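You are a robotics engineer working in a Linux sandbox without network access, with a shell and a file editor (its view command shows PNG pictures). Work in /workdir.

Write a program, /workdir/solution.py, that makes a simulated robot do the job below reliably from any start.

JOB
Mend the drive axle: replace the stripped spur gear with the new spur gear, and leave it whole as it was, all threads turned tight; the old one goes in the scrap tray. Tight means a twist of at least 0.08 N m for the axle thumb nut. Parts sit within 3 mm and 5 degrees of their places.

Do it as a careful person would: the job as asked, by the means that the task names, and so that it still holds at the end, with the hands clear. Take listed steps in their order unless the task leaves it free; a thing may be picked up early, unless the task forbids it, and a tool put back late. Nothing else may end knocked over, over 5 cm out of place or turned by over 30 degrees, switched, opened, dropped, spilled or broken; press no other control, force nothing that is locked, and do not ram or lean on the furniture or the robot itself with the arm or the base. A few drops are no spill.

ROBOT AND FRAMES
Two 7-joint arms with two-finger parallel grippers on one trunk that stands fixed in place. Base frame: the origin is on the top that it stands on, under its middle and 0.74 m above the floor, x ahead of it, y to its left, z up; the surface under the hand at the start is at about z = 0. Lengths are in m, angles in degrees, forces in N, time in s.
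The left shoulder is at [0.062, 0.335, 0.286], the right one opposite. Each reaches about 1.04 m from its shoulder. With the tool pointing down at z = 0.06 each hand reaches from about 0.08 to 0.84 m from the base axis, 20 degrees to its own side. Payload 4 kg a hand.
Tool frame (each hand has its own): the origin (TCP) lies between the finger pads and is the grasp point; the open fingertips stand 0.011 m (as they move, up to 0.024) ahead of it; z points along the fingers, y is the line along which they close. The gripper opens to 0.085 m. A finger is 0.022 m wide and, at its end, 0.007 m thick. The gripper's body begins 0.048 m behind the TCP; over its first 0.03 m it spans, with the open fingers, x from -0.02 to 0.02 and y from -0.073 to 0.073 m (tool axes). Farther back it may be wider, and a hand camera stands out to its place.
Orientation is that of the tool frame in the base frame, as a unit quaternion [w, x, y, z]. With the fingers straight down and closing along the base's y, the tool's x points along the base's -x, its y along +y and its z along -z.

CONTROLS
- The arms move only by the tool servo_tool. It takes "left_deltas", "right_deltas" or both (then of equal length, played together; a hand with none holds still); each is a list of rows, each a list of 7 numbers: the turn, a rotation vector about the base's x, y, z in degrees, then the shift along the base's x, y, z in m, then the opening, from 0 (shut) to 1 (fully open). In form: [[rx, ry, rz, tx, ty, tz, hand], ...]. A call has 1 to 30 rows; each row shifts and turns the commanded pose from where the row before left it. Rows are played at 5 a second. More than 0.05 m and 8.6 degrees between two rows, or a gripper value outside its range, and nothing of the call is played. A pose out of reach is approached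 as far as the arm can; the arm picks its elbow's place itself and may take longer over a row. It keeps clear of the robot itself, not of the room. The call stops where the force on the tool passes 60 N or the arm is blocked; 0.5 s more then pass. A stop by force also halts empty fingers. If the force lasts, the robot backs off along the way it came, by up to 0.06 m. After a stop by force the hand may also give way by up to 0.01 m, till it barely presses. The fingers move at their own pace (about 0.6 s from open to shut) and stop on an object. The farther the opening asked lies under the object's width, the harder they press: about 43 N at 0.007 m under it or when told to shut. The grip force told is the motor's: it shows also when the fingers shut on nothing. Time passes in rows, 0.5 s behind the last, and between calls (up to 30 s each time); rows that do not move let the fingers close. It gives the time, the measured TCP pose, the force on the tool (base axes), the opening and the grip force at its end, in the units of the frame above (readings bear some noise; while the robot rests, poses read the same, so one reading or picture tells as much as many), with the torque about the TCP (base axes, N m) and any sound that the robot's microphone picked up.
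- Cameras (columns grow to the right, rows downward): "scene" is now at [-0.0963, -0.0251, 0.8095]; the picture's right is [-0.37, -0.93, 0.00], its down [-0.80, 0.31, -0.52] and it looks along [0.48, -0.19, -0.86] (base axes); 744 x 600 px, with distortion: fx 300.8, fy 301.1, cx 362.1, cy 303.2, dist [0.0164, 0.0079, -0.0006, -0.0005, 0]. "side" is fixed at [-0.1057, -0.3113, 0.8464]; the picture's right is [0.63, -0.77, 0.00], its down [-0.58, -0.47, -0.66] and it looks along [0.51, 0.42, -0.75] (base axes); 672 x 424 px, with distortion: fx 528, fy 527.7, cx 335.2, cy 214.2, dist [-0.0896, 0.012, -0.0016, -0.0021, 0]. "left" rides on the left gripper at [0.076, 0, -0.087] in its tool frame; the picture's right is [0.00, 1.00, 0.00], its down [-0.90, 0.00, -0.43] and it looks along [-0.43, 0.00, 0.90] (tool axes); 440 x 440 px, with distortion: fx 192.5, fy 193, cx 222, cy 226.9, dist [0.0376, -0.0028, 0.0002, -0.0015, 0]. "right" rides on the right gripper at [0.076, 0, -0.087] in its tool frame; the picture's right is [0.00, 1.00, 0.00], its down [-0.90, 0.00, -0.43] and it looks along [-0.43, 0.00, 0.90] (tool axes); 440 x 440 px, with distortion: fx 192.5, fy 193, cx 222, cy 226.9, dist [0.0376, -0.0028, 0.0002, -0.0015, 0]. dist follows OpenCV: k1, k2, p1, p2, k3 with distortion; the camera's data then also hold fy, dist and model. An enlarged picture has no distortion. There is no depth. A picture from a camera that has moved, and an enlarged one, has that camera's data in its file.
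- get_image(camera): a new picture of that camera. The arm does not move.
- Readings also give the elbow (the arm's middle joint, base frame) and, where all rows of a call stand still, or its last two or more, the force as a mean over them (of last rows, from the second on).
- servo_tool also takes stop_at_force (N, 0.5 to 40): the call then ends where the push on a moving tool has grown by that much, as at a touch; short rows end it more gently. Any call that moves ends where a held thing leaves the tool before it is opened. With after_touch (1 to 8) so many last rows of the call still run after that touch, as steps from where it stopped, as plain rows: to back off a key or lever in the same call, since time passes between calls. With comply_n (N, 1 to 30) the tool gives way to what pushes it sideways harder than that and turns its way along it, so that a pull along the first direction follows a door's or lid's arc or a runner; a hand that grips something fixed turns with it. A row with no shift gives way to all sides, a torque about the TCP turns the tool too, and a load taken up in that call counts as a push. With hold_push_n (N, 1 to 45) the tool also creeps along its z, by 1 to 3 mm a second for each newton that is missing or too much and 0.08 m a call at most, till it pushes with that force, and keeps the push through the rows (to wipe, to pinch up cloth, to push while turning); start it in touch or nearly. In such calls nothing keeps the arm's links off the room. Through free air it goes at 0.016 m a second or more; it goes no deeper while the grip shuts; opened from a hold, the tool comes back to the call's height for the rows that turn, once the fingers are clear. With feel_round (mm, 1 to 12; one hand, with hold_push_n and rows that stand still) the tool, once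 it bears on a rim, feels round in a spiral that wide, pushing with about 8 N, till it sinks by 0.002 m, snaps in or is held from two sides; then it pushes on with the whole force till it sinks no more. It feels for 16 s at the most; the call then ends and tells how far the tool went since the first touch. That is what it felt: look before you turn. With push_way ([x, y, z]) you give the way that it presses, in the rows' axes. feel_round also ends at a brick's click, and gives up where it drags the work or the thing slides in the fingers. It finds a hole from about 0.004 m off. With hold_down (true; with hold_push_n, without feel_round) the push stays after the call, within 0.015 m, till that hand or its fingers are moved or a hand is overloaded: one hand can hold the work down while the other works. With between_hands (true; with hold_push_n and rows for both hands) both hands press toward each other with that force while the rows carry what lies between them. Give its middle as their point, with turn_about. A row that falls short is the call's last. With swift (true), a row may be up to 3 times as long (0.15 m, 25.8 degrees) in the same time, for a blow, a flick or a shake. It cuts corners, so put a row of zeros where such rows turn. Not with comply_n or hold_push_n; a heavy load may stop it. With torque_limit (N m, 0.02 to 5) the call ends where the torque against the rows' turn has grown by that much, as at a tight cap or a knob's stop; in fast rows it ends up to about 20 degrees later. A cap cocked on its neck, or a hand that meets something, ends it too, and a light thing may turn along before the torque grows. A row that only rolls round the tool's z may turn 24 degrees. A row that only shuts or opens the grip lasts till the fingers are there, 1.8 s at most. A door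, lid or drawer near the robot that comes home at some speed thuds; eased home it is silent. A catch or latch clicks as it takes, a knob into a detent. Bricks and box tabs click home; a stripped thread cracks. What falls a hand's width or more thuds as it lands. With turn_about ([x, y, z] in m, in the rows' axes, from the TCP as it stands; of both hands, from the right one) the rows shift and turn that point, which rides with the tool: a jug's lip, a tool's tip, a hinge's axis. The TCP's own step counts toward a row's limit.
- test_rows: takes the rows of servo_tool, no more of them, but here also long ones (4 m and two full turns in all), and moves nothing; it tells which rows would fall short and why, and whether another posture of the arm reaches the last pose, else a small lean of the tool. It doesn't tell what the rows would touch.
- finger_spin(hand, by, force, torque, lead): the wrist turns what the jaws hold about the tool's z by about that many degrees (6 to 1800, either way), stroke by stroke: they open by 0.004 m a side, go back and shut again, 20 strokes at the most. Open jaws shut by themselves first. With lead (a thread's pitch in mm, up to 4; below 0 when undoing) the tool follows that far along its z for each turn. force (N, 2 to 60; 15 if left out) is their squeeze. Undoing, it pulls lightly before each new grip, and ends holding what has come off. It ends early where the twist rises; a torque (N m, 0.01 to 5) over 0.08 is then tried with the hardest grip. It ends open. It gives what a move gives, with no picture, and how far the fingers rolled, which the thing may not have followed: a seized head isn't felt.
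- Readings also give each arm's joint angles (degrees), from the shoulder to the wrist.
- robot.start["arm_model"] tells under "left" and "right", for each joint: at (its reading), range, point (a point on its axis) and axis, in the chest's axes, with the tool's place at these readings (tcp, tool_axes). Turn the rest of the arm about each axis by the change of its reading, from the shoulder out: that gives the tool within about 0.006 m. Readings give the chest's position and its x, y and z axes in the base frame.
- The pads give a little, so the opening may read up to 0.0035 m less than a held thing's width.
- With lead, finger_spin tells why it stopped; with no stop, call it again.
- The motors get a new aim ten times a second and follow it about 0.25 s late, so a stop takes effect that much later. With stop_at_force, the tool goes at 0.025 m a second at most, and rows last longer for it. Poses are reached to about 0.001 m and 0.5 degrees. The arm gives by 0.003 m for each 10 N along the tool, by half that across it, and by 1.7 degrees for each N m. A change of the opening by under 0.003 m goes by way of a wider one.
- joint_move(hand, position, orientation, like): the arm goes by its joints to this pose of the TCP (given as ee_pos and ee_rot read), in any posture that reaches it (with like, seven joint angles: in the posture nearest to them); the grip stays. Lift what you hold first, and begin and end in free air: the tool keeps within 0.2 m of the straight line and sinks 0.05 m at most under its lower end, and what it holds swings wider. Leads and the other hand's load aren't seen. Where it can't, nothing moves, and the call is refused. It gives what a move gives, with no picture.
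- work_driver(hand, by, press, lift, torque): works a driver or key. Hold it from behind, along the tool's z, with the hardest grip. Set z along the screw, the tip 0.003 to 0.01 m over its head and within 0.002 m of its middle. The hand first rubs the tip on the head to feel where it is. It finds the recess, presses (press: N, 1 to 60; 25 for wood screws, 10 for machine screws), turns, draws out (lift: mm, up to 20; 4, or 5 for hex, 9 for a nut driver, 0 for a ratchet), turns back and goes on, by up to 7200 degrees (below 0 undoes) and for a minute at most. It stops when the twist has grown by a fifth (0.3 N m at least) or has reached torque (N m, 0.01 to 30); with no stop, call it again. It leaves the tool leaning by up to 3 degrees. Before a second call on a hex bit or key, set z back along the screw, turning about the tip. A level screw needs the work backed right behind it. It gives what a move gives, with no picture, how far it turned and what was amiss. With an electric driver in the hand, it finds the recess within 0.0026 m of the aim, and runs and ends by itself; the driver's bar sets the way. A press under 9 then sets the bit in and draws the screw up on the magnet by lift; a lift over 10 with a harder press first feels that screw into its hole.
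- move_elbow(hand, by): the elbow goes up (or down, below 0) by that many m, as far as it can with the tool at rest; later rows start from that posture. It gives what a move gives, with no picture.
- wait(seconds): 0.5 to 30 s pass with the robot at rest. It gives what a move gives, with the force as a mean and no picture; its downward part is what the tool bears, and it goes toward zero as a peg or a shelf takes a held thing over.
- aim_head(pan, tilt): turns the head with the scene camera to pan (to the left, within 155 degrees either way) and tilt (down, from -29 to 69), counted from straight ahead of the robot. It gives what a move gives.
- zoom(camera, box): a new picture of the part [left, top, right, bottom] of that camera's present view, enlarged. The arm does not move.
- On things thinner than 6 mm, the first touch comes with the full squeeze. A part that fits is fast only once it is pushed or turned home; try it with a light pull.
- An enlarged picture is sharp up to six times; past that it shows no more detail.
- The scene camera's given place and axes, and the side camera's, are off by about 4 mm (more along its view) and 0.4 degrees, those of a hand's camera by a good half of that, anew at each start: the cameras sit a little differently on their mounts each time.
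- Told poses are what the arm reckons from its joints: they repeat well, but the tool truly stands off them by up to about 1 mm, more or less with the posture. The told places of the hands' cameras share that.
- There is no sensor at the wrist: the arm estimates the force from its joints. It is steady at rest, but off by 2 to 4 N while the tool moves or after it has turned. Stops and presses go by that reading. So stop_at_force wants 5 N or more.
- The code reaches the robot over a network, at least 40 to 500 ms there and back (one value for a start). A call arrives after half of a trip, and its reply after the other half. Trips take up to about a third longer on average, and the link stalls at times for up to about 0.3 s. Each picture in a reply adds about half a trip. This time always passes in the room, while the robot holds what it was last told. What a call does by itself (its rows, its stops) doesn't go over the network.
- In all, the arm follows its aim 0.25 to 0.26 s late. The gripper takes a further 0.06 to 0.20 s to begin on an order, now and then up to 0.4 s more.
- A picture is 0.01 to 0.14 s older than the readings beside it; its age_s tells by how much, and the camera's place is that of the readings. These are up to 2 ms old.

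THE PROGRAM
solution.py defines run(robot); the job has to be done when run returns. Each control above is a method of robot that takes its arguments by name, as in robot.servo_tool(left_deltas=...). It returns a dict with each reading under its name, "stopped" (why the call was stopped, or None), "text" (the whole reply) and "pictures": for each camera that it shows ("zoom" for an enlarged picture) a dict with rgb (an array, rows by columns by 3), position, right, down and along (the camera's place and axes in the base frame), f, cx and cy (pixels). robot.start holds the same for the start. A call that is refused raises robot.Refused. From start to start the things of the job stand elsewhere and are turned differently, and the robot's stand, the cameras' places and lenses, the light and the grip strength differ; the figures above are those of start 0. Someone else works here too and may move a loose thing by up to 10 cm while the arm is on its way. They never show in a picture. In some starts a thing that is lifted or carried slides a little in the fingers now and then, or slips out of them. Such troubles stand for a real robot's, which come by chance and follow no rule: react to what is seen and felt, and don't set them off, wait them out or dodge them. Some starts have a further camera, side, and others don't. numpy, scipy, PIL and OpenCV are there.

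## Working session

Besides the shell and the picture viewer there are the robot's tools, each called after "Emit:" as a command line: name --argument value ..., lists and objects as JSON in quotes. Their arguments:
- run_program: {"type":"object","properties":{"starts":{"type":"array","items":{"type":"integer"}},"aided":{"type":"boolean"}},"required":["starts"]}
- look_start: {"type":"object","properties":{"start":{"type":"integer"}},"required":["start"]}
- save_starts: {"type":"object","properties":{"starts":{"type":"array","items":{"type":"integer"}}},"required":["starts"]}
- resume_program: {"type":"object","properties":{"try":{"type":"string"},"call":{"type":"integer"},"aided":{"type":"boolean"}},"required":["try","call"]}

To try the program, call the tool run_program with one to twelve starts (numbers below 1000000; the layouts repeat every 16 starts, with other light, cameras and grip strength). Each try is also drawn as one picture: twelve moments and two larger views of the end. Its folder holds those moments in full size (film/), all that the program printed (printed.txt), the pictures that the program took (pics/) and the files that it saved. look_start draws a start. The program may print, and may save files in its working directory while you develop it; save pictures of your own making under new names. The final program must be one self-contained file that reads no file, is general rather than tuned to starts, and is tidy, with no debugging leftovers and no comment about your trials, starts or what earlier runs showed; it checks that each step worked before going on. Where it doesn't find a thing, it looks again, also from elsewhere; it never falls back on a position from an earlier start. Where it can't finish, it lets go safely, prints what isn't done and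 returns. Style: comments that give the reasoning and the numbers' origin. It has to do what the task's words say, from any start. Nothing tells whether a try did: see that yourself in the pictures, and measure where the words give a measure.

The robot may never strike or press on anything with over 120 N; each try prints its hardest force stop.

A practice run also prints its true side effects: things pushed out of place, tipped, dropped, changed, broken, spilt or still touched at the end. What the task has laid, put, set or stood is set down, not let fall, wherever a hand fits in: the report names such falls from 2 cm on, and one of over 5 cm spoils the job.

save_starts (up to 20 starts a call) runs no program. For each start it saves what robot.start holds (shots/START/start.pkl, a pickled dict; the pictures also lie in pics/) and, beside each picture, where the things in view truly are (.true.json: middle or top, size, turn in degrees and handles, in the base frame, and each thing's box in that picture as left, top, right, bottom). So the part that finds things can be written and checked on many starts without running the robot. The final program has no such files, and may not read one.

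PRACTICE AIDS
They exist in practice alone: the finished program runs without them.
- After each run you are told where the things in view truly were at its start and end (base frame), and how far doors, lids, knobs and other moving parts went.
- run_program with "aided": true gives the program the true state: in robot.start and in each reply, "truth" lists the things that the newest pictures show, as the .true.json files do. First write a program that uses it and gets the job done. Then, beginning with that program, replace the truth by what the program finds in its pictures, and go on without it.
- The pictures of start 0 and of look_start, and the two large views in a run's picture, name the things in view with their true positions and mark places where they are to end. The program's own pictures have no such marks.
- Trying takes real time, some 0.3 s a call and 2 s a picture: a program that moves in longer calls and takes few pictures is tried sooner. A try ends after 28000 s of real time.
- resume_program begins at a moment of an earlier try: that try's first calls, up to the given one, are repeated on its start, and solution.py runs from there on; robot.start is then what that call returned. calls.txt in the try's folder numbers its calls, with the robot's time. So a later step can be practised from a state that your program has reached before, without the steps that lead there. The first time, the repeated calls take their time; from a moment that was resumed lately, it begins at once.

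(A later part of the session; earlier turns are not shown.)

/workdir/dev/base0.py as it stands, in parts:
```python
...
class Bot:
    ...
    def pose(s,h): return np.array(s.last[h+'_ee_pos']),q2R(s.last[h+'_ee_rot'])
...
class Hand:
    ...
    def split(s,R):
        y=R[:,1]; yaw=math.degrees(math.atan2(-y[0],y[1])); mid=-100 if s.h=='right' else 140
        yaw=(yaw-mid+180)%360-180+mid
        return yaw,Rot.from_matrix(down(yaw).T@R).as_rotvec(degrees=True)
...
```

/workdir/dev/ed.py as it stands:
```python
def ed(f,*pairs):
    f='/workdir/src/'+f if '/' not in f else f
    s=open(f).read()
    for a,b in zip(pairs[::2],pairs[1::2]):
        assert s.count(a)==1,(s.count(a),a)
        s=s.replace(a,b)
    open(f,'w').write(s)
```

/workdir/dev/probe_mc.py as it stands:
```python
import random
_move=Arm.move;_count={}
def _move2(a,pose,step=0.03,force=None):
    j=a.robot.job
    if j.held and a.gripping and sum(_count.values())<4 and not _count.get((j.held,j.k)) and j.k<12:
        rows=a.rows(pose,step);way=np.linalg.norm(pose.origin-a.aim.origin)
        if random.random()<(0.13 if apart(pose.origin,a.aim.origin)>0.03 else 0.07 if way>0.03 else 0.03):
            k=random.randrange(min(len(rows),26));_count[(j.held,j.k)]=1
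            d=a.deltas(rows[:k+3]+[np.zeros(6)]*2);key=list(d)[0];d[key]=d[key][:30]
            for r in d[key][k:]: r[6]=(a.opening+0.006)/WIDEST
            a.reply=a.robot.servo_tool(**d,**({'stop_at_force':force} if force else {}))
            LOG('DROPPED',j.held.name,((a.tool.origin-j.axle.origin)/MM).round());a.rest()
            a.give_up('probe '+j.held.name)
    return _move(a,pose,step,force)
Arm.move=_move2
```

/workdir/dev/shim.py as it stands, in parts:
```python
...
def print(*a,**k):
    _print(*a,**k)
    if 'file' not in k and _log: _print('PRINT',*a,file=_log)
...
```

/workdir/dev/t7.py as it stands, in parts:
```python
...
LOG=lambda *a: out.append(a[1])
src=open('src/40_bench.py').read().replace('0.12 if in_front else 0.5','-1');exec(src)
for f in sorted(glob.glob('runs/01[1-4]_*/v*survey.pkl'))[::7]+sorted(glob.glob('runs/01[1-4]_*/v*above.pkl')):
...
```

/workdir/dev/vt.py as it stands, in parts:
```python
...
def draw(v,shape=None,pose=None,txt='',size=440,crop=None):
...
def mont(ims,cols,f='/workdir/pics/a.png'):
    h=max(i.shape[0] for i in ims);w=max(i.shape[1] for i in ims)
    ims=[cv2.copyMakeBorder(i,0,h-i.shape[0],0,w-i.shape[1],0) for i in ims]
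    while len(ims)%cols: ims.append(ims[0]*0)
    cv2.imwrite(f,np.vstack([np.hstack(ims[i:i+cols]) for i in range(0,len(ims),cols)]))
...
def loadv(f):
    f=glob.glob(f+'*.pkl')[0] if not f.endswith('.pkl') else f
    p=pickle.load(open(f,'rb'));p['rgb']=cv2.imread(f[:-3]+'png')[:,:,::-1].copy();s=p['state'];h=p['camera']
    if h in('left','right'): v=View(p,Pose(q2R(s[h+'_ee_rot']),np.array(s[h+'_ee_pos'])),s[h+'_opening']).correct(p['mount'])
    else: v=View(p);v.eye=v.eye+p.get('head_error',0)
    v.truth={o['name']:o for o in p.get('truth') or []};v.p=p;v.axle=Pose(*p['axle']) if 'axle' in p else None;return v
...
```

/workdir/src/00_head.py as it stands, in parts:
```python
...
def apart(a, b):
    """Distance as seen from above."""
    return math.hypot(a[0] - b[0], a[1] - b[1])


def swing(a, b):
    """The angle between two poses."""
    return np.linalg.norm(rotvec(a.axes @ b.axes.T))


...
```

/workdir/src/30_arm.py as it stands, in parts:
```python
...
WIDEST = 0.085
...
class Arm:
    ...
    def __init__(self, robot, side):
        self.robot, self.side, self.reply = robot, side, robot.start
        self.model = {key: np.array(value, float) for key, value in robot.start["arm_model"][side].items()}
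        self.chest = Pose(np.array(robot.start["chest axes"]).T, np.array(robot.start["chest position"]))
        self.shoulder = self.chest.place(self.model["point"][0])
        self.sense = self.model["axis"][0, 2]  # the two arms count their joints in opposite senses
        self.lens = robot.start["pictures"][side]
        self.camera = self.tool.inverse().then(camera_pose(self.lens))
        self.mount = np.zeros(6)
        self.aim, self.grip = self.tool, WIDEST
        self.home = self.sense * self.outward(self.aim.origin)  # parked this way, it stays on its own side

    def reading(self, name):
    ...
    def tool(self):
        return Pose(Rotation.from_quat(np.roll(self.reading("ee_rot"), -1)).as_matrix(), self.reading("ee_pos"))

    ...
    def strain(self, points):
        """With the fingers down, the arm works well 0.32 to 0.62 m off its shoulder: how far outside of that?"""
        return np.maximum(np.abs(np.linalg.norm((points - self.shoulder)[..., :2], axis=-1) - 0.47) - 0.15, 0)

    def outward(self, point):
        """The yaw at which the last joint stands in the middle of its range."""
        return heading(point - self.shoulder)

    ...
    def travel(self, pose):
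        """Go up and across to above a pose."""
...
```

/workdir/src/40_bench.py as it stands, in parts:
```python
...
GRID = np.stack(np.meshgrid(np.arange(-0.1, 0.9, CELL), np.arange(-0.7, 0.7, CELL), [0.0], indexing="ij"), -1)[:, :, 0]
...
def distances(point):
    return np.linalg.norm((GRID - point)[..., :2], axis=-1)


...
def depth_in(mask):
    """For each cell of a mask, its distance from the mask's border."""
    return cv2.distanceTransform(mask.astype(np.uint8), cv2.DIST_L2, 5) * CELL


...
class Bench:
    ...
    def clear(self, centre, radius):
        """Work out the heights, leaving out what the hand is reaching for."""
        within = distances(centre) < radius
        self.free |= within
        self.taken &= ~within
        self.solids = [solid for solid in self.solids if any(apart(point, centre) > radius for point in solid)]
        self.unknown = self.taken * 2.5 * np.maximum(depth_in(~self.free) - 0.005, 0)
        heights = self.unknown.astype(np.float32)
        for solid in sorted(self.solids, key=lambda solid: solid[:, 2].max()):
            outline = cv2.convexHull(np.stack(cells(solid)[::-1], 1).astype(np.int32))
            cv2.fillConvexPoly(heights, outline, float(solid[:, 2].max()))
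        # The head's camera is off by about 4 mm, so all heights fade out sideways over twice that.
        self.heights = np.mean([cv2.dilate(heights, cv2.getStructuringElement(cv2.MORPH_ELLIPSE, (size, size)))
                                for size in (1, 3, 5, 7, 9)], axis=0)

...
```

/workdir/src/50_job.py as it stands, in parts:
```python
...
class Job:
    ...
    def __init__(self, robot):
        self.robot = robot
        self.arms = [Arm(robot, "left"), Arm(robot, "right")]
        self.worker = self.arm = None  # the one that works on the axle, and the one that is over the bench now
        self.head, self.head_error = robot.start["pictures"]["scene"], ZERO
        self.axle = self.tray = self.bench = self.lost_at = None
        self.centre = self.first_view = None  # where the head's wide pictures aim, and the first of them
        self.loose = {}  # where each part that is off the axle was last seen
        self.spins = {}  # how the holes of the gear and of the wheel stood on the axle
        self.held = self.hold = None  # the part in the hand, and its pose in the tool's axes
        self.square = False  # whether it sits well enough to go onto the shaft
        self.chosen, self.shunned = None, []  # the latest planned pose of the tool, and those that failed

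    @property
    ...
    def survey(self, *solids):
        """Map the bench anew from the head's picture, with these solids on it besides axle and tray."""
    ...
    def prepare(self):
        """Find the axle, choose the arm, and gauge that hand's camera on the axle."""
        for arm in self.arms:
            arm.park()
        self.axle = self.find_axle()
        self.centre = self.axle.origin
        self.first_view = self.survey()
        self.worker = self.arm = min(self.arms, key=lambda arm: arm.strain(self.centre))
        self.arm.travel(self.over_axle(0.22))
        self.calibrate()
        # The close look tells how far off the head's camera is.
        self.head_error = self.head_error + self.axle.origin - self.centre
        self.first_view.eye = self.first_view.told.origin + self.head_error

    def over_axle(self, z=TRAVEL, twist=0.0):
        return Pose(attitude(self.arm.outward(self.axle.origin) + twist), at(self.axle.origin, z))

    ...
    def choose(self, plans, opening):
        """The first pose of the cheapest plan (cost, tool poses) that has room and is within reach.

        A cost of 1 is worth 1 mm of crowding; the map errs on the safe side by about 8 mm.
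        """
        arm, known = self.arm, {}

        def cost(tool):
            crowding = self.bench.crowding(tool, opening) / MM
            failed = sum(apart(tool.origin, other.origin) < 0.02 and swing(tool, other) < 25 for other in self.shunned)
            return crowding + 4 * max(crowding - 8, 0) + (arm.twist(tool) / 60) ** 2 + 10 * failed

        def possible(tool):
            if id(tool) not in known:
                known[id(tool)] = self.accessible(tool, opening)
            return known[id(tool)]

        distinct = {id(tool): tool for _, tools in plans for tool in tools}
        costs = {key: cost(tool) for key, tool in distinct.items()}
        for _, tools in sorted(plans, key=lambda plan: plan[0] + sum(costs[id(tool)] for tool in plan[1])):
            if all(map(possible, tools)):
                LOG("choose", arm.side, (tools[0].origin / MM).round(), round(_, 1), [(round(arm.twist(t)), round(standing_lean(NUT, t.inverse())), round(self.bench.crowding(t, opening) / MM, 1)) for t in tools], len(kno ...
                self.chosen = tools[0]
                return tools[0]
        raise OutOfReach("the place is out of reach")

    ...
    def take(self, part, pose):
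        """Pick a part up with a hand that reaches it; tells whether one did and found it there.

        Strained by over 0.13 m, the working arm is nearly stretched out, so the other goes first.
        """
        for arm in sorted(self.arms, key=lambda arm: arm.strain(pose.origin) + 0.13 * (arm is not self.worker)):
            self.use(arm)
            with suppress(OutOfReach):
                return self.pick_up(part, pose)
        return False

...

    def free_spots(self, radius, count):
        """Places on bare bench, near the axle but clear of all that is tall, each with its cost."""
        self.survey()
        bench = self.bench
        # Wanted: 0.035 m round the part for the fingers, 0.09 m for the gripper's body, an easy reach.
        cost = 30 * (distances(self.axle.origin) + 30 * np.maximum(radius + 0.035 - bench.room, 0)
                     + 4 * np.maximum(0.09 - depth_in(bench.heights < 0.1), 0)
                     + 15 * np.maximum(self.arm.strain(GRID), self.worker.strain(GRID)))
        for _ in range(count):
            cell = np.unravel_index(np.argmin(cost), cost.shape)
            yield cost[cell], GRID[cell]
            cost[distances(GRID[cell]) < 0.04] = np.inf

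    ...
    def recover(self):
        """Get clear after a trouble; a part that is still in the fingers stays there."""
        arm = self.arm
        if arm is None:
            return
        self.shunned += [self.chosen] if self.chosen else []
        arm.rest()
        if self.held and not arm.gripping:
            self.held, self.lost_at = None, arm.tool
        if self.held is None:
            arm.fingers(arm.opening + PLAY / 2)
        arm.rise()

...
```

```bash
cd /workdir; grep -n -B28 "choose left \[ 180. -173" runs/036_start28/log.txt | grep -v " test " | cut -c1-170; cat > /tmp/t.py <<'EOF'
exec(open('/workdir/dev/vt.py').read())
import re
L=open('runs/036_start28/log.txt').read().split('choose left [ 180. -173')[0]
n=re.findall(r'#(\d+) zoom scene',L)[-1]
v=loadv(f'runs/036_start28/v{n}_');print(n)
mont([draw(v,size=744)],1)
EOF
python /tmp/t.py
```

```text
714-      TRUE scrap tray [0.179, -0.186, 0.013] -166.0 0
715-tray 0.94 [ 180. -188.    0.]
716-choose left [ 253. -204.   30.] 29.3 [(61, 40, 0.0)] 1
717-  #559 rest t 978.8 [ 258.5 -206.9  176.9] F [1.1, 1.7, 2.4] o 0.0435 g 0.1 j [67 41 -4 70  3 68 -2] |  
718-  #560 move t 982.4 [ 250.3 -205.6  177.9] F [1.6, -0.9, 1.3] o 0.0435 g 0.2 j [112  41  35  93  25  43 -94] |  
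719-  #561 move t 986.8 [ 250.4 -205.3   82.3] F [-0.6, 1.5, 0.5] o 0.0435 g 0.1 j [ 106   49   24   96   38   36 -112] |  
720-  #562 rest t 987.8 [ 250.6 -205.2   82.6] F [-1.2, 1.1, 2.1] o 0.0435 g 0.0 j [ 106   49   24   96   38   36 -112] |  
721-  #563 zoom left study
722-pick thrust cone [(0.81, 0, -10), (0.64, 180, 20), (0.4, 90, -46), (0.27, 90, -30), (0.32, 90, -60), (0.32, 90, 15), (0.34, 114, -71), (0.38, 112, 75), (0.39, 112, 62
723-choose left [ 252. -204.   30.] 29.3 [(61, 40, 0.0)] 1
724-  #565 rest t 989.8 [ 250.6 -205.2   82.5] F [-1.8, 0.9, 2.0] o 0.0296 g 0.1 j [ 106   49   24   96   38   36 -112] |  
725-  #566 move t 991.9 [ 250.3 -205.4   47. ] F [1.7, -1.5, -1.9] o 0.0296 g 0.1 j [ 103   53   21   96   44   35 -119] |  
726-  #567 rest t 992.9 [ 250.8 -205.1   47.3] F [1.7, -2.0, -0.7] o 0.0296 g 0.0 j [ 103   53   21   96   44   35 -119] |  
727-  #568 zoom left study
728-pick thrust cone [(0.75, 0, 12)]
729-  #569 move t 993.9 [ 250.8 -205.1   47.2] F [-0.6, 0.2, -0.1] o 0.0296 g 0.1 j [ 103   53   21   96   44   35 -119] |  
730-  #570 settle t 995.0 [ 252.3 -205.    47.9] F [-0.7, 1.0, -1.0] o 0.0296 g 0.0 j [ 103   53   20   96   44   35 -119] |  
731-  #571 settle t 996.2 [ 252.1 -204.4   47.9] F [-0.4, -0.3, 0.5] o 0.0296 g 0.0 j [ 103   53   20   96   44   36 -118] |  
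732-  #572 settle t 997.4 [ 252.5 -203.8   47.5] F [-1.6, 0.9, -0.9] o 0.0296 g 0.0 j [ 103   53   20   96   44   35 -119] |  
733-  #573 move t 999.8 [ 253.4 -204.4   31.1] F [2.3, -1.3, 4.2] o 0.0296 g 0.1 j [ 103   55   21   96   44   33 -120] |  
734-  #574 rest t 1001.1 [ 252.4 -204.5   30.1] F [1.6, -0.9, 2.5] o 0.0156 g 37.5 j [ 103   55   21   96   44   33 -120] |  
735-  #575 move t 1002.1 [ 252.9 -204.1   44.8] F [1.4, -0.1, -0.3] o 0.0156 g 37.0 j [ 103   53   21   96   44   34 -119] |  
736-  #576 zoom left check_hold
737-      TRUE thrust cone [0.262, -0.206, 0.022] 113.0 1
738-      TRUE scrap tray [0.173, -0.183, 0.013] -165.0 0
739-hold thrust cone 0.66 [-11.63  -0.41  28.78] was [-13.22  -0.3   28.18] axis [36.94 -0.42] False
740-  #577 zoom scene survey
741-tray 0.35 None
742:choose left [ 180. -173.   30.] 42.3 [(-30, 40, 0.0), (0, 0, 0.0)] 15
577
```

View /workdir/pics/a.png

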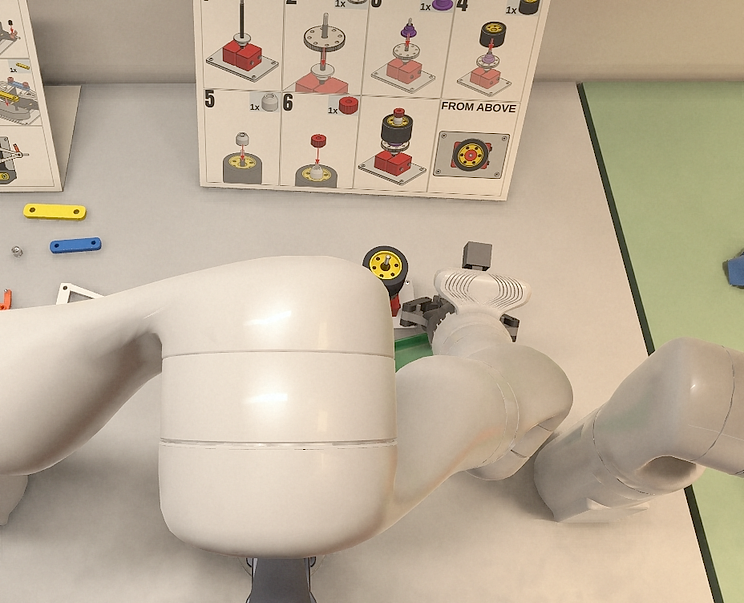

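```bash
cd /workdir; cat > /tmp/e.py <<'EOF'
import sys; sys.path.insert(0,'/workdir/dev')
from ed import ed
ed('40_bench.py',
'''so all heights fade out sideways over twice that.''','''so all heights fade out sideways over 0.01 m.''',
'''for size in (1, 3, 5, 7, 9)]''','''for size in (3, 5, 7, 9, 11)]''')
ed('30_arm.py',
'''        self.aim, self.grip = self.tool, WIDEST
''','''        self.aim, self.grip = self.tool, WIDEST
        self.chosen, self.shunned = None, []  # the latest planned pose of the tool, and those that failed
''',
'''    def outward(self, point):''','''    def failures(self, point):
        return [pose for pose in self.shunned if apart(pose.origin, point) < 0.025]

    def outward(self, point):''')
ed('50_job.py',
'''        self.chosen, self.shunned = None, []  # the latest planned pose of the tool, and those that failed
''','',
'''sum(apart(tool.origin, other.origin) < 0.02 and swing(tool, other) < 25 for other in self.shunned)''',
'''sum(swing(tool, other) < 25 for other in arm.failures(tool.origin))''',
'''                self.chosen = tools[0]''','''                arm.chosen = tools[0]''',
'''        Strained by over 0.13 m, the working arm is nearly stretched out, so the other goes first.
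        """
        for arm in sorted(self.arms, key=lambda arm: arm.strain(pose.origin) + 0.13 * (arm is not self.worker)):
''','''        The other arm goes first where the working one is nearly stretched out (strained by
        over 0.13 m), or has failed twice.
        """
        def handicap(arm):
            return arm.strain(pose.origin) + 0.13 * (arm is not self.worker) + 0.09 * len(arm.failures(pose.origin))

        for arm in sorted(self.arms, key=handicap):
''',
'''        self.shunned += [self.chosen] if self.chosen else []''','''        arm.shunned += [arm.chosen] if arm.chosen else []''',
'''        self.chosen, self.shunned = None, []
        for attempt''','''        for arm in self.arms:
            arm.chosen, arm.shunned = None, []
        for attempt''',
'''    def free_spots(self, radius, count):
        """Places on bare bench, near the axle but clear of all that is tall, each with its cost."""
        self.survey()
        bench = self.bench
        # Wanted: 0.035 m round the part for the fingers, 0.09 m for the gripper's body, an easy reach.
        cost = 30 * (distances(self.axle.origin) + 30 * np.maximum(radius + 0.035 - bench.room, 0)
                     + 4 * np.maximum(0.09 - depth_in(bench.heights < 0.1), 0)
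                     + 15 * np.maximum(self.arm.strain(GRID), self.worker.strain(GRID)))
        for _ in range(count):
            cell = np.unravel_index(np.argmin(cost), cost.shape)
            yield cost[cell], GRID[cell]
''','''    def spot_costs(self, radius):
        """Wanted near the axle: 0.035 m round the part for the fingers, 0.09 m for the gripper, an easy reach."""
        self.survey()
        return 30 * (distances(self.axle.origin) + 30 * np.maximum(radius + 0.035 - self.bench.room, 0)
                     + 4 * np.maximum(0.09 - depth_in(self.bench.heights < 0.1), 0)
                     + 15 * np.maximum(self.arm.strain(GRID), self.worker.strain(GRID)))

    def free_spots(self, radius, count):
        """Places where the bench is seen to be bare, each with its cost."""
        cost = self.spot_costs(radius)
        if cost.min() > 15:  # a good one costs about 4, so the arm must hide those; over the axle it hides less
            self.arm.travel(self.over_axle())
            cost = self.spot_costs(radius)
        for _ in range(count):
            cell = np.unravel_index(np.argmin(cost), cost.shape)
            if self.bench.room[cell] > radius:
                yield cost[cell], GRID[cell]
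''')
EOF
python /tmp/e.py && grep -n "self.chosen\|self.shunned" src/*.py; python dev/build.py dev/probe_mc.py; cat dev/drops.py
```

```text
src/30_arm.py:29:        self.chosen, self.shunned = None, []  # the latest planned pose of the tool, and those that failed
src/30_arm.py:71:        return [pose for pose in self.shunned if apart(pose.origin, point) < 0.025]
1801 lines
import glob,sys,re
TN={'thumb nut':'axle thumb nut','new gear':'new spur gear','stripped gear':'stripped spur gear'}
for d in sorted(glob.glob(f'/workdir/runs/{sys.argv[1]}_*')):
    L=open(d+'/log.txt').read().split('\n');print(d.split('/')[-1],'OK' if any('is mended' in l for l in L) else 'FAIL')
    idx=[i for i,l in enumerate(L) if l.startswith('DROPPED') or (l.startswith('PRINT') and 'left the tool' in l)]
    for i in idx:
        end=next((k for k in range(i+1,len(L)) if (L[k].startswith('=====') and k>i+2) or k in idx),len(L));seg=L[i:end]
        step=[l for l in L[:i] if l.startswith('=====')][-1]
        name=next(n for n in('thumb nut','thrust cone','foam wheel','drive hub','new gear','stripped gear') if n in step)
        tr=[l.split(TN.get(name,name))[1] for l in seg if 'TRUE '+TN.get(name,name) in l]
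        num=[int(l.split()[0][1:]) for l in seg if l.startswith('  #')]
        print('  ',f'#{num[0]}+{num[-1]-num[0]}',re.sub(' +',' ',L[i][8:50]),'->',tr[:1],'sighted',sum(l.startswith('sighted') for l in seg),'right' if any(l.startswith('choose right') for l in seg) else '',
              sorted({l[20:75] for l in seg[1:] if l.startswith('PRINT Trying') and 'probe' not in l}) or '')
```

Emit:
run_program --starts '[0,1,2,3,4,6,14,21,23,24,25,28]' --aided true

```text
start 0: the program ran to its end; ended at 1013 s after 416 calls; force stops 0; side effects: none; picture: runs/037_start0/film.png
truly, at the start (base frame, m): new spur gear middle [0.26, 0.032, 0.005], turned 86.0 degrees; foam wheel middle [0.377, -0.07, 0.089], turned -90.0 degrees; thrust cone middle [0.377, -0.07, 0.109], turned -90.0 degrees; axle thumb nut middle [0.377, -0.07, 0.122], turned -90.0 degrees; stripped spur gear middle [0.377, -0.07, 0.055], turned -90.0 degrees; scrap top [0.397, 0.095, 0.004], turned -87.0 degrees; drive axle leaflet middle [0.609, -0.025, 0.133], turned -98.0 degrees; scrap tray middle [0.397, 0.095, 0.013], turned -87.0 degrees; upper wishbone middle [0.38, 0.296, 0.004], turned -94.0 degrees; lower wishbone middle [0.293, 0.326, 0.023], turned -87.0 degrees; cross brace middle [0.462, 0.32, 0.004], turned -85.0 degrees
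truly, at the end (base frame, m): new spur gear middle [0.377, -0.07, 0.055], turned 91.0 degrees; foam wheel middle [0.376, -0.07, 0.089], turned -90.0 degrees; thrust cone middle [0.377, -0.07, 0.109], turned -74.0 degrees; axle thumb nut middle [0.377, -0.07, 0.122], turned -118.0 degrees; stripped spur gear middle [0.394, 0.097, 0.009], turned -74.0 degrees; scrap top [0.397, 0.095, 0.004], turned -87.0 degrees; scrap tray middle [0.397, 0.095, 0.013], turned -87.0 degrees; upper wishbone middle [0.38, 0.296, 0.004], turned -94.0 degrees; lower wishbone middle [0.293, 0.326, 0.023], turned -87.0 degrees; cross brace middle [0.462, 0.32, 0.004], turned -85.0 degrees; drive axle leaflet middle [0.609, -0.025, 0.133], turned -98.0 degrees; right steering block middle [0.378, 0.386, 0.009], turned -95.0 degrees; riser block middle [0.292, 0.41, 0.004], turned -86.0 degrees; kingpin spring middle [0.452, 0.395, 0.006], turned -90.0 degrees; bumper plate middle [0.514, 0.355, 0.004], turned -93.0 degrees; thumb nut middle [0.277, 0.465, 0.006], turned -90.0 degrees
Trying again: the arm did not get there (probe thrust cone).
The axle is mended and the stripped gear lies in the scrap tray.

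start 1: the program ran to its end; ended at 1034 s after 477 calls; force stops 0; side effects: none; picture: runs/037_start1/film.png
truly, at the start (base frame, m): new spur gear middle [0.275, -0.211, 0.005], turned 56.0 degrees; drive hub middle [0.277, -0.07, 0.07], turned -90.0 degrees; foam wheel middle [0.277, -0.07, 0.089], turned -90.0 degrees; thrust cone middle [0.277, -0.07, 0.109], turned -90.0 degrees; axle thumb nut middle [0.277, -0.07, 0.122], turned -90.0 degrees; stripped spur gear middle [0.277, -0.07, 0.055], turned -90.0 degrees; scrap top [0.297, 0.095, 0.004], turned -87.0 degrees; drive axle leaflet middle [0.512, -0.142, 0.133], turned -86.0 degrees; scrap tray middle [0.297, 0.095, 0.013], turned -87.0 degrees; cross brace middle [0.362, 0.32, 0.004], turned -85.0 degrees; upper wishbone middle [0.28, 0.296, 0.004], turned -94.0 degrees
truly, at the end (base frame, m): new spur gear middle [0.277, -0.07, 0.055], turned 44.0 degrees; drive hub middle [0.277, -0.07, 0.07], turned -90.0 degrees; foam wheel middle [0.277, -0.071, 0.089], turned -91.0 degrees; thrust cone middle [0.277, -0.07, 0.109], turned -94.0 degrees; axle thumb nut middle [0.277, -0.07, 0.122], turned -123.0 degrees; stripped spur gear middle [0.297, 0.095, 0.009], turned -74.0 degrees; scrap top [0.297, 0.095, 0.004], turned -87.0 degrees; scrap tray middle [0.297, 0.095, 0.013], turned -87.0 degrees; upper wishbone middle [0.28, 0.296, 0.004], turned -94.0 degrees; lower wishbone middle [0.194, 0.326, 0.023], turned -87.0 degrees; cross brace middle [0.362, 0.32, 0.004], turned -85.0 degrees; right steering block middle [0.278, 0.386, 0.009], turned -95.0 degrees; riser block middle [0.192, 0.41, 0.004], turned -86.0 degrees; kingpin spring middle [0.352, 0.395,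 0.006], turned -90.0 degrees; bumper plate middle [0.414, 0.355, 0.004], turned -93.0 degrees; thumb nut middle [0.177, 0.465, 0.006], turned -90.0 degrees
Trying again: the arm did not get there (probe thrust cone).
Trying again: the arm did not get there (probe foam wheel).
Trying again: the arm did not get there (probe thrust cone).
The axle is mended and the stripped gear lies in the scrap tray.

start 2: the program ran to its end; ended at 769 s after 375 calls; force stops 0; side effects: none; picture: runs/037_start2/film.png
truly, at the start (base frame, m): new spur gear middle [0.282, -0.051, 0.005], turned -91.0 degrees; foam wheel middle [0.277, -0.12, 0.089], turned -90.0 degrees; thrust cone middle [0.277, -0.12, 0.109], turned -90.0 degrees; axle thumb nut middle [0.277, -0.12, 0.122], turned -90.0 degrees; stripped spur gear middle [0.277, -0.12, 0.055], turned -90.0 degrees; scrap top [0.28, -0.235, 0.004], turned -19.0 degrees; drive axle leaflet middle [0.508, 0.003, 0.133], turned -85.0 degrees; scrap tray middle [0.28, -0.235, 0.013], turned -19.0 degrees
truly, at the end (base frame, m): new spur gear middle [0.282, -0.051, 0.005], turned -91.0 degrees; drive hub middle [0.345, 0.012, 0.01], turned -76.0 degrees; foam wheel middle [0.227, 0.03, 0.017], turned -87.0 degrees; thrust cone middle [0.187, -0.045, 0.007], turned -98.0 degrees; axle thumb nut middle [0.162, -0.141, 0.006], turned -138.0 degrees; stripped spur gear middle [0.278, -0.236, 0.009], turned -96.0 degrees; scrap top [0.281, -0.234, 0.004], turned -18.0 degrees; scrap tray middle [0.281, -0.234, 0.013], turned -18.0 degrees; drive axle leaflet middle [0.508, 0.003, 0.133], turned -85.0 degrees; upper wishbone middle [0.28, 0.246, 0.004], turned -94.0 degrees; lower wishbone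 middle [0.193, 0.276, 0.023], turned -87.0 degrees; cross brace middle [0.362, 0.27, 0.004], turned -85.0 degrees
Trying again: the arm did not get there (probe stripped gear).
Trying again: the stripped gear is not to be found within reach.
Trying again: the stripped gear is not to be found within reach.
Trying again: the stripped gear is not to be found within reach.
Trying again: the stripped gear is not to be found within reach.
Trying again: the stripped gear is not to be found within reach.
Trying again: the stripped gear is not to be found within reach.
Stopped: the stripped gear is not to be found within reach. Not done: lay the stripped gear in the scrap tray; put on the new gear; put on the drive hub; put on the foam wheel; put on the thrust cone; put on the thumb nut; see that the stripped gear is still in the tray.

start 3: the program ran to its end; ended at 1139 s after 569 calls; force stops 0; side effects: none; picture: runs/037_start3/film.png
truly, at the start (base frame, m): new spur gear middle [0.35, -0.268, 0.005], turned 35.0 degrees; foam wheel middle [0.327, -0.07, 0.089], turned -90.0 degrees; thrust cone middle [0.327, -0.07, 0.109], turned -90.0 degrees; axle thumb nut middle [0.327, -0.07, 0.122], turned -90.0 degrees; stripped spur gear middle [0.327, -0.07, 0.055], turned -90.0 degrees; scrap top [0.347, 0.095, 0.004], turned -87.0 degrees; drive axle leaflet middle [0.561, 0.039, 0.133], turned -85.0 degrees; scrap tray middle [0.347, 0.095, 0.013], turned -87.0 degrees; upper wishbone middle [0.33, 0.296, 0.004], turned -94.0 degrees; cross brace middle [0.412, 0.32, 0.004], turned -85.0 degrees
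truly, at the end (base frame, m): new spur gear middle [0.327, -0.07, 0.055], turned 49.0 degrees; foam wheel middle [0.326, -0.069, 0.089], turned -91.0 degrees; thrust cone middle [0.327, -0.07, 0.109], turned -33.0 degrees; axle thumb nut middle [0.327, -0.07, 0.122], turned 28.0 degrees; stripped spur gear middle [0.347, 0.095, 0.009], turned 2.0 degrees; scrap top [0.347, 0.095, 0.004], turned -87.0 degrees; scrap tray middle [0.347, 0.095, 0.013], turned -87.0 degrees; upper wishbone middle [0.33, 0.296, 0.004], turned -94.0 degrees; lower wishbone middle [0.243, 0.326, 0.023], turned -87.0 degrees; drive axle leaflet middle [0.561, 0.039, 0.133], turned -85.0 degrees; cross brace middle [0.412, 0.32, 0.004], turned -85.0 degrees; right steering block middle [0.328, 0.386, 0.009], turned -95.0 degrees; riser block middle [0.242, 0.41, 0.004], turned -86.0 degrees; kingpin spring middle [0.402, 0.395, 0.006], turned -90.0 degrees; bumper plate middle [0.464, 0.355, 0.004], turned -93.0 degrees; thumb nut middle [0.227, 0.465, 0.006], turned -90.0 degrees
Trying again: the arm did not get there (probe thrust cone).
Trying again: the arm did not get there (probe drive hub).
The axle is mended and the stripped gear lies in the scrap tray.

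start 4: the program ran to its end; ended at 1529 s after 724 calls; force stops 0; side effects: none; picture: runs/037_start4/film.png
truly, at the start (base frame, m): new spur gear middle [0.46, -0.146, 0.005], turned -131.0 degrees; foam wheel middle [0.377, -0.12, 0.089], turned -90.0 degrees; thrust cone middle [0.377, -0.12, 0.109], turned -90.0 degrees; axle thumb nut middle [0.377, -0.12, 0.122], turned -90.0 degrees; stripped spur gear middle [0.377, -0.12, 0.055], turned -90.0 degrees; scrap top [0.397, 0.045, 0.004], turned -87.0 degrees; drive axle leaflet middle [0.624, -0.034, 0.133], turned -86.0 degrees; scrap tray middle [0.397, 0.045, 0.013], turned -87.0 degrees; upper wishbone middle [0.38, 0.246, 0.004], turned -94.0 degrees; cross brace middle [0.462, 0.27, 0.004], turned -85.0 degrees
truly, at the end (base frame, m): new spur gear middle [0.377, -0.12, 0.055], turned -132.0 degrees; foam wheel middle [0.376, -0.12, 0.089], turned -89.0 degrees; thrust cone middle [0.377, -0.12, 0.109], turned -85.0 degrees; axle thumb nut middle [0.377, -0.12, 0.122], turned -86.0 degrees; stripped spur gear middle [0.398, 0.047, 0.009], turned -133.0 degrees; scrap top [0.397, 0.045, 0.004], turned -87.0 degrees; scrap tray middle [0.397, 0.045, 0.013], turned -87.0 degrees; upper wishbone middle [0.38, 0.246, 0.004], turned -94.0 degrees; lower wishbone middle [0.293, 0.276, 0.023], turned -87.0 degrees; cross brace middle [0.462, 0.27, 0.004], turned -85.0 degrees; drive axle leaflet middle [0.624, -0.034, 0.133], turned -86.0 degrees; right steering block middle [0.378, 0.336, 0.009], turned -95.0 degrees; riser block middle [0.292, 0.36, 0.004], turned -86.0 degrees; kingpin spring middle [0.452, 0.345, 0.006], turned -90.0 degrees; bumper plate middle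 [0.514, 0.305, 0.004], turned -93.0 degrees; thumb nut middle [0.277, 0.415, 0.006], turned -90.0 degrees
Trying again: the arm did not get there (stopped in row 5 (left hand): the held thing left the tool; the commanded pose is now the measured one).
Trying again: the arm did not get there (stopped in row 6 (left hand): the held thing left the tool; the commanded pose is now the measured one).
Trying again: the arm did not get there (probe thrust cone).
Trying again: the arm did not get there (probe drive hub).
Trying again: the arm did not get there (probe thumb nut).
The axle is mended and the stripped gear lies in the scrap tray.

start 6: the program ran to its end; ended at 1110 s after 540 calls; force stops 0; side effects: none; picture: runs/037_start6/film.png
truly, at the start (base frame, m): new spur gear middle [0.228, -0.254, 0.005], turned 69.0 degrees; foam wheel middle [0.175, 0.005, 0.089], turned -45.0 degrees; thrust cone middle [0.175, 0.005, 0.109], turned -45.0 degrees; axle thumb nut middle [0.175, 0.005, 0.122], turned -45.0 degrees; stripped spur gear middle [0.175, 0.005, 0.055], turned -45.0 degrees; scrap top [0.072, 0.136, 0.004], turned -42.0 degrees; drive axle leaflet middle [0.364, 0.165, 0.133], turned -47.0 degrees; blue pit towel middle [0.585, -0.386, 0.021], its own corners [[0.533, -0.385, 0.001], [0.574, -0.498, 0.002], [0.695, -0.284, 0.001], [0.517, -0.302, 0.001]], 26% lying open; folded club t-shirt middle [0.362, -0.547, 0.031], turned -44.0 degrees; folded club t-shirt middle [0.361, -0.542, 0.01], turned -46.0 degrees
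truly, at the end (base frame, m): new spur gear middle [0.174, 0.005, 0.055], turned 90.0 degrees; foam wheel middle [0.174, 0.005, 0.089], turned -45.0 degrees; thrust cone middle [0.174, 0.005, 0.109], turned 106.0 degrees; axle thumb nut middle [0.175, 0.005, 0.122], turned -161.0 degrees; stripped spur gear middle [0.073, 0.138, 0.009], turned -45.0 degrees; scrap top [0.072, 0.136, 0.004], turned -42.0 degrees; scrap tray middle [0.072, 0.136, 0.013], turned -42.0 degrees; upper wishbone middle [-0.082, 0.266, 0.004], turned -49.0 degrees; lower wishbone middle [-0.164, 0.226, 0.023], turned -42.0 degrees; cross brace middle [-0.041, 0.341, 0.004], turned -40.0 degrees; right steering block middle [-0.147, 0.328, 0.009], turned -50.0 degrees; riser block middle [-0.225, 0.284, 0.004], turned -41.0 degrees; kingpin spring middle [-0.101, 0.387, 0.006], turned -45.0 degrees; bumper plate middle [-0.029, 0.402, 0.004], turned -48.0 degrees; drive axle leaflet middle [0.364, 0.165, 0.133], turned -47.0 degrees; thumb nut middle [-0.274, 0.313, 0.006], turned -45.0 degrees
Trying again: the arm did not get there (probe thrust cone).
Trying again: the arm did not get there (probe foam wheel).
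Trying again: the arm did not get there (probe drive hub).
The axle is mended and the stripped gear lies in the scrap tray.

start 14: the program ran to its end; ended at 1235 s after 642 calls; force stops 0; side effects: none; picture: runs/037_start14/film.png
truly, at the start (base frame, m): new spur gear middle [0.317, -0.078, 0.005], turned -38.0 degrees; foam wheel middle [0.175, 0.005, 0.089], turned -45.0 degrees; thrust cone middle [0.175, 0.005, 0.109], turned -45.0 degrees; axle thumb nut middle [0.175, 0.005, 0.122], turned -45.0 degrees; stripped spur gear middle [0.175, 0.005, 0.055], turned -45.0 degrees; scrap top [0.124, -0.085, 0.004], turned 37.0 degrees; drive axle leaflet middle [0.34, 0.172, 0.133], turned -44.0 degrees; blue pit towel middle [0.585, -0.386, 0.021], its own corners [[0.533, -0.385, 0.001], [0.574, -0.498, 0.002], [0.695, -0.284, 0.001], [0.517, -0.302, 0.001]], 26% lying open; folded club t-shirt middle [0.362, -0.547, 0.031], turned -44.0 degrees; folded club t-shirt middle [0.361, -0.542, 0.01], turned -46.0 degrees
truly, at the end (base frame, m): new spur gear middle [0.175, 0.005, 0.055], turned -30.0 degrees; drive hub middle [0.175, 0.005, 0.07], turned -38.0 degrees; foam wheel middle [0.142, -0.036, 0.042], turned 72.0 degrees; thrust cone middle [0.199, -0.174, 0.007], turned -48.0 degrees; axle thumb nut middle [0.251, -0.133, 0.006], turned -158.0 degrees; stripped spur gear middle [0.123, -0.086, 0.009], turned -54.0 degrees; scrap top [0.123, -0.086, 0.004], turned 38.0 degrees; scrap tray middle [0.123, -0.086, 0.013], turned 38.0 degrees; drive axle leaflet middle [0.34, 0.172, 0.133], turned -44.0 degrees; upper wishbone middle [-0.082, 0.266, 0.004], turned -49.0 degrees
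Trying again: the arm did not get there (probe foam wheel).
Trying again: the arm did not get there (stopped in row 5 (left hand): the held thing left the tool; the commanded pose is now the measured one).
Trying again: the arm did not get there (probe new gear).
Trying again: the arm did not get there (probe drive hub).
Trying again: the arm did not get there (probe foam wheel).
Trying again: the foam wheel is not to be found within reach.
Trying again: the foam wheel is not to be found within reach.
Trying again: the foam wheel is not to be found within reach.
Trying again: the foam wheel is not to be found within reach.
Trying again: the foam wheel is not to be found within reach.
Trying again: the foam wheel is not to be found within reach.
Stopped: the arm did not get there (out of reach). Not done: put on the foam wheel; put on the thrust cone; put on the thumb nut; see that the stripped gear is still in the tray.

start 21: the program ran to its end; ended at 1324 s after 646 calls; force stops 0; side effects: none; picture: runs/037_start21/film.png
truly, at the start (base frame, m): new spur gear middle [0.436, -0.196, 0.005], turned 55.0 degrees; foam wheel middle [0.377, -0.12, 0.089], turned -90.0 degrees; thrust cone middle [0.377, -0.12, 0.109], turned -90.0 degrees; axle thumb nut middle [0.377, -0.12, 0.122], turned -90.0 degrees; stripped spur gear middle [0.377, -0.12, 0.055], turned -90.0 degrees; scrap top [0.397, 0.045, 0.004], turned -87.0 degrees; drive axle leaflet middle [0.601, -0.053, 0.133], turned -95.0 degrees; scrap tray middle [0.397, 0.045, 0.013], turned -87.0 degrees; upper wishbone middle [0.38, 0.246, 0.004], turned -94.0 degrees; cross brace middle [0.462, 0.27, 0.004], turned -85.0 degrees; bumper plate middle [0.514, 0.305, 0.004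], turned -93.0 degrees; lower wishbone middle [0.293, 0.276, 0.023], turned -87.0 degrees
truly, at the end (base frame, m): new spur gear middle [0.377, -0.12, 0.055], turned 179.0 degrees; foam wheel middle [0.377, -0.121, 0.089], turned -89.0 degrees; thrust cone middle [0.377, -0.12, 0.109], turned -58.0 degrees; axle thumb nut middle [0.377, -0.12, 0.122], turned 128.0 degrees; stripped spur gear middle [0.395, 0.046, 0.009], turned -71.0 degrees; scrap top [0.397, 0.045, 0.004], turned -87.0 degrees; scrap tray middle [0.397, 0.045, 0.013], turned -87.0 degrees; upper wishbone middle [0.38, 0.246, 0.004], turned -94.0 degrees; lower wishbone middle [0.293, 0.276, 0.023], turned -87.0 degrees; cross brace middle [0.462, 0.27, 0.004], turned -85.0 degrees; drive axle leaflet middle [0.601, -0.053, 0.133], turned -95.0 degrees; right steering block middle [0.378, 0.336, 0.009], turned -95.0 degrees; riser block middle [0.292, 0.36, 0.004], turned -86.0 degrees; kingpin spring middle [0.452, 0.345, 0.006], turned -90.0 degrees; bumper plate middle [0.514, 0.305, 0.004], turned -93.0 degrees; thumb nut middle [0.277, 0.415, 0.006], turned -90.0 degrees
Trying again: the arm did not get there (probe thumb nut).
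Trying again: the arm did not get there (probe thrust cone).
Trying again: the arm did not get there (probe new gear).
Trying again: the arm did not get there (probe drive hub).
The axle is mended and the stripped gear lies in the scrap tray.

start 23: the program ran to its end; ended at 1622 s after 778 calls; force stops 0; side effects: none; picture: runs/037_start23/film.png
truly, at the start (base frame, m): new spur gear middle [0.363, -0.112, 0.005], turned 64.0 degrees; foam wheel middle [0.277, -0.07, 0.089], turned -90.0 degrees; thrust cone middle [0.277, -0.07, 0.109], turned -90.0 degrees; axle thumb nut middle [0.277, -0.07, 0.122], turned -90.0 degrees; stripped spur gear middle [0.277, -0.07, 0.055], turned -90.0 degrees; scrap top [0.297, 0.095, 0.004], turned -87.0 degrees; drive axle leaflet middle [0.532, -0.16, 0.133], turned -86.0 degrees; scrap tray middle [0.297, 0.095, 0.013], turned -87.0 degrees
truly, at the end (base frame, m): new spur gear middle [0.277, -0.07, 0.055], turned 179.0 degrees; foam wheel middle [0.278, -0.07, 0.089], turned -30.0 degrees; thrust cone middle [0.277, -0.07, 0.109], turned -17.0 degrees; axle thumb nut middle [0.277, -0.07, 0.122], turned -122.0 degrees; stripped spur gear middle [0.296, 0.099, 0.009], turned -73.0 degrees; scrap top [0.297, 0.095, 0.004], turned -87.0 degrees; scrap tray middle [0.297, 0.095, 0.013], turned -87.0 degrees; upper wishbone middle [0.28, 0.296, 0.004], turned -94.0 degrees; lower wishbone middle [0.193, 0.326, 0.023], turned -87.0 degrees; cross brace middle [0.362, 0.32, 0.004], turned -85.0 degrees; right steering block middle [0.278, 0.386, 0.009], turned -95.0 degrees; kingpin spring middle [0.352, 0.395, 0.006], turned -90.0 degrees; bumper plate middle [0.414, 0.355, 0.004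], turned -93.0 degrees; riser block middle [0.192, 0.41, 0.004], turned -86.0 degrees; thumb nut middle [0.177, 0.465, 0.006], turned -90.0 degrees
Trying again: the arm did not get there (probe foam wheel).
Trying again: the arm did not get there (probe new gear).
Trying again: the arm did not get there (probe drive hub).
Trying again: the arm did not get there (probe thrust cone).
Trying again: something is in the fingers' way.
The axle is mended and the stripped gear lies in the scrap tray.

start 24: the program ran to its end; ended at 455 s after 171 calls; force stops 0; side effects: none; picture: runs/037_start24/film.png
truly, at the start (base frame, m): new spur gear middle [0.384, -0.107, 0.005], turned 16.0 degrees; foam wheel middle [0.277, -0.07, 0.089], turned -90.0 degrees; thrust cone middle [0.277, -0.07, 0.109], turned -90.0 degrees; axle thumb nut middle [0.277, -0.07, 0.122], turned -90.0 degrees; stripped spur gear middle [0.277, -0.07, 0.055], turned -90.0 degrees; scrap top [0.297, 0.095, 0.004], turned -87.0 degrees; drive axle leaflet middle [0.532, -0.098, 0.133], turned -91.0 degrees; scrap tray middle [0.297, 0.095, 0.013], turned -87.0 degrees; upper wishbone middle [0.28, 0.296, 0.004], turned -94.0 degrees; cross brace middle [0.362, 0.32, 0.004], turned -85.0 degrees; bumper plate middle [0.414, 0.355, 0.004], turned -93.0 degrees; lower wishbone middle [0.193, 0.326, 0.023], turned -87.0 degrees; kingpin spring middle [0.352, 0.395, 0.006], turned -90.0 degrees
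truly, at the end (base frame, m): new spur gear middle [0.384, -0.107, 0.005], turned 16.0 degrees; foam wheel middle [0.277, -0.07, 0.089], turned -90.0 degrees; thrust cone middle [0.121, -0.149, 0.007], turned -66.0 degrees; axle thumb nut middle [0.164, -0.093, 0.006], turned -141.0 degrees; stripped spur gear middle [0.277, -0.07, 0.055], turned -90.0 degrees; scrap top [0.297, 0.095, 0.004], turned -87.0 degrees; scrap tray middle [0.297, 0.095, 0.013], turned -87.0 degrees; drive axle leaflet middle [0.532, -0.098, 0.133], turned -91.0 degrees
Trying again: the arm did not get there (stopped in row 4 (left hand): the held thing left the tool; the commanded pose is now the measured one).
Trying again: the arm did not get there (out of reach).
Trying again: the arm did not get there (out of reach).
Trying again: the arm did not get there (out of reach).
Trying again: the arm did not get there (out of reach).
Trying again: the arm did not get there (out of reach).
Trying again: the arm did not get there (out of reach).
Trying again: the arm did not get there (out of reach).
Stopped: the arm did not get there (out of reach). Not done: take off the foam wheel; take off the drive hub; lay the stripped gear in the scrap tray; put on the new gear; put on the drive hub; put on the foam wheel; put on the thrust cone; put on the thumb nut; see that the stripped gear is still in the tray.

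start 25: the program ran to its end; ended at 1552 s after 735 calls; force stops 0; side effects: none; picture: runs/037_start25/film.png
truly, at the start (base frame, m): new spur gear middle [0.191, -0.159, 0.005], turned 93.0 degrees; foam wheel middle [0.277, -0.07, 0.089], turned -90.0 degrees; thrust cone middle [0.277, -0.07, 0.109], turned -90.0 degrees; axle thumb nut middle [0.277, -0.07, 0.122], turned -90.0 degrees; stripped spur gear middle [0.277, -0.07, 0.055], turned -90.0 degrees; scrap top [0.297, 0.095, 0.004], turned -87.0 degrees; drive axle leaflet middle [0.517, -0.06, 0.133], turned -95.0 degrees; scrap tray middle [0.297, 0.095, 0.013], turned -87.0 degrees; cross brace middle [0.362, 0.32, 0.004], turned -85.0 degrees; upper wishbone middle [0.28, 0.296, 0.004], turned -94.0 degrees; bumper plate middle [0.414, 0.355, 0.004], turned -93.0 degrees
truly, at the end (base frame, m): new spur gear middle [0.191, -0.159, 0.005], turned 93.0 degrees; drive hub middle [0.277, -0.07, 0.07], turned -91.0 degrees; foam wheel middle [0.08, 0.257, 0.026], turned 88.0 degrees; thrust cone middle [0.265, -0.189, 0.007], turned -100.0 degrees; axle thumb nut middle [0.158, -0.081, 0.006], turned -137.0 degrees; stripped spur gear middle [0.277, -0.07, 0.055], turned -90.0 degrees; scrap top [0.297, 0.095, 0.004], turned -87.0 degrees; scrap tray middle [0.297, 0.095, 0.013], turned -87.0 degrees; drive axle leaflet middle [0.517, -0.06, 0.133], turned -95.0 degrees; upper wishbone middle [0.28, 0.296, 0.004], turned -94.0 degrees; lower wishbone middle [0.193, 0.326, 0.023], turned -87.0 degrees; cross brace middle [0.362, 0.32, 0.004], turned -85.0 degrees
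Trying again: the arm did not get there (probe thumb nut).
Trying again: the arm did not get there (probe thrust cone).
Trying again: the arm did not get there (probe foam wheel).
Trying again: the arm did not get there (out of reach).
Trying again: the arm did not get there (out of reach).
Trying again: the arm did not get there (out of reach).
Trying again: the foam wheel is not to be found within reach.
Trying again: the arm did not get there (out of reach).
Trying again: the foam wheel is not to be found within reach.
Stopped: the foam wheel is not to be found within reach. Not done: take off the foam wheel; take off the drive hub; lay the stripped gear in the scrap tray; put on the new gear; put on the drive hub; put on the foam wheel; put on the thrust cone; put on the thumb nut; see that the stripped gear is still in the tray.

start 28: the program ran to its end; ended at 1284 s after 631 calls; force stops 0; side effects: none; picture: runs/037_start28/film.png
truly, at the start (base frame, m): new spur gear middle [0.304, -0.244, 0.005], turned 160.0 degrees; foam wheel middle [0.277, -0.12, 0.089], turned -90.0 degrees; thrust cone middle [0.277, -0.12, 0.109], turned -90.0 degrees; axle thumb nut middle [0.277, -0.12, 0.122], turned -90.0 degrees; stripped spur gear middle [0.277, -0.12, 0.055], turned -90.0 degrees; scrap top [0.183, -0.185, 0.004], turned -164.0 degrees; drive axle leaflet middle [0.538, -0.105, 0.133], turned -93.0 degrees; blue pit towel middle [0.291, -0.687, 0.021], its own corners [[0.255, -0.649, 0.001], [0.205, -0.758, 0.002], [0.441, -0.692, 0.001], [0.302, -0.578, 0.001]], 26% lying open
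truly, at the end (base frame, m): new spur gear middle [0.277, -0.12, 0.055], turned -179.0 degrees; foam wheel middle [0.276, -0.12, 0.089], turned -150.0 degrees; thrust cone middle [0.277, -0.12, 0.109], turned -75.0 degrees; axle thumb nut middle [0.277, -0.12, 0.122], turned -126.0 degrees; stripped spur gear middle [0.182, -0.183, 0.009], turned -103.0 degrees; scrap top [0.183, -0.185, 0.004], turned -164.0 degrees; scrap tray middle [0.183, -0.185, 0.013], turned -164.0 degrees; drive axle leaflet middle [0.538, -0.105, 0.133], turned -93.0 degrees
Trying again: the arm did not get there (probe drive hub).
Trying again: the arm did not get there (probe drive hub).
Trying again: the arm did not get there (probe foam wheel).
The axle is mended and the stripped gear lies in the scrap tray.
```

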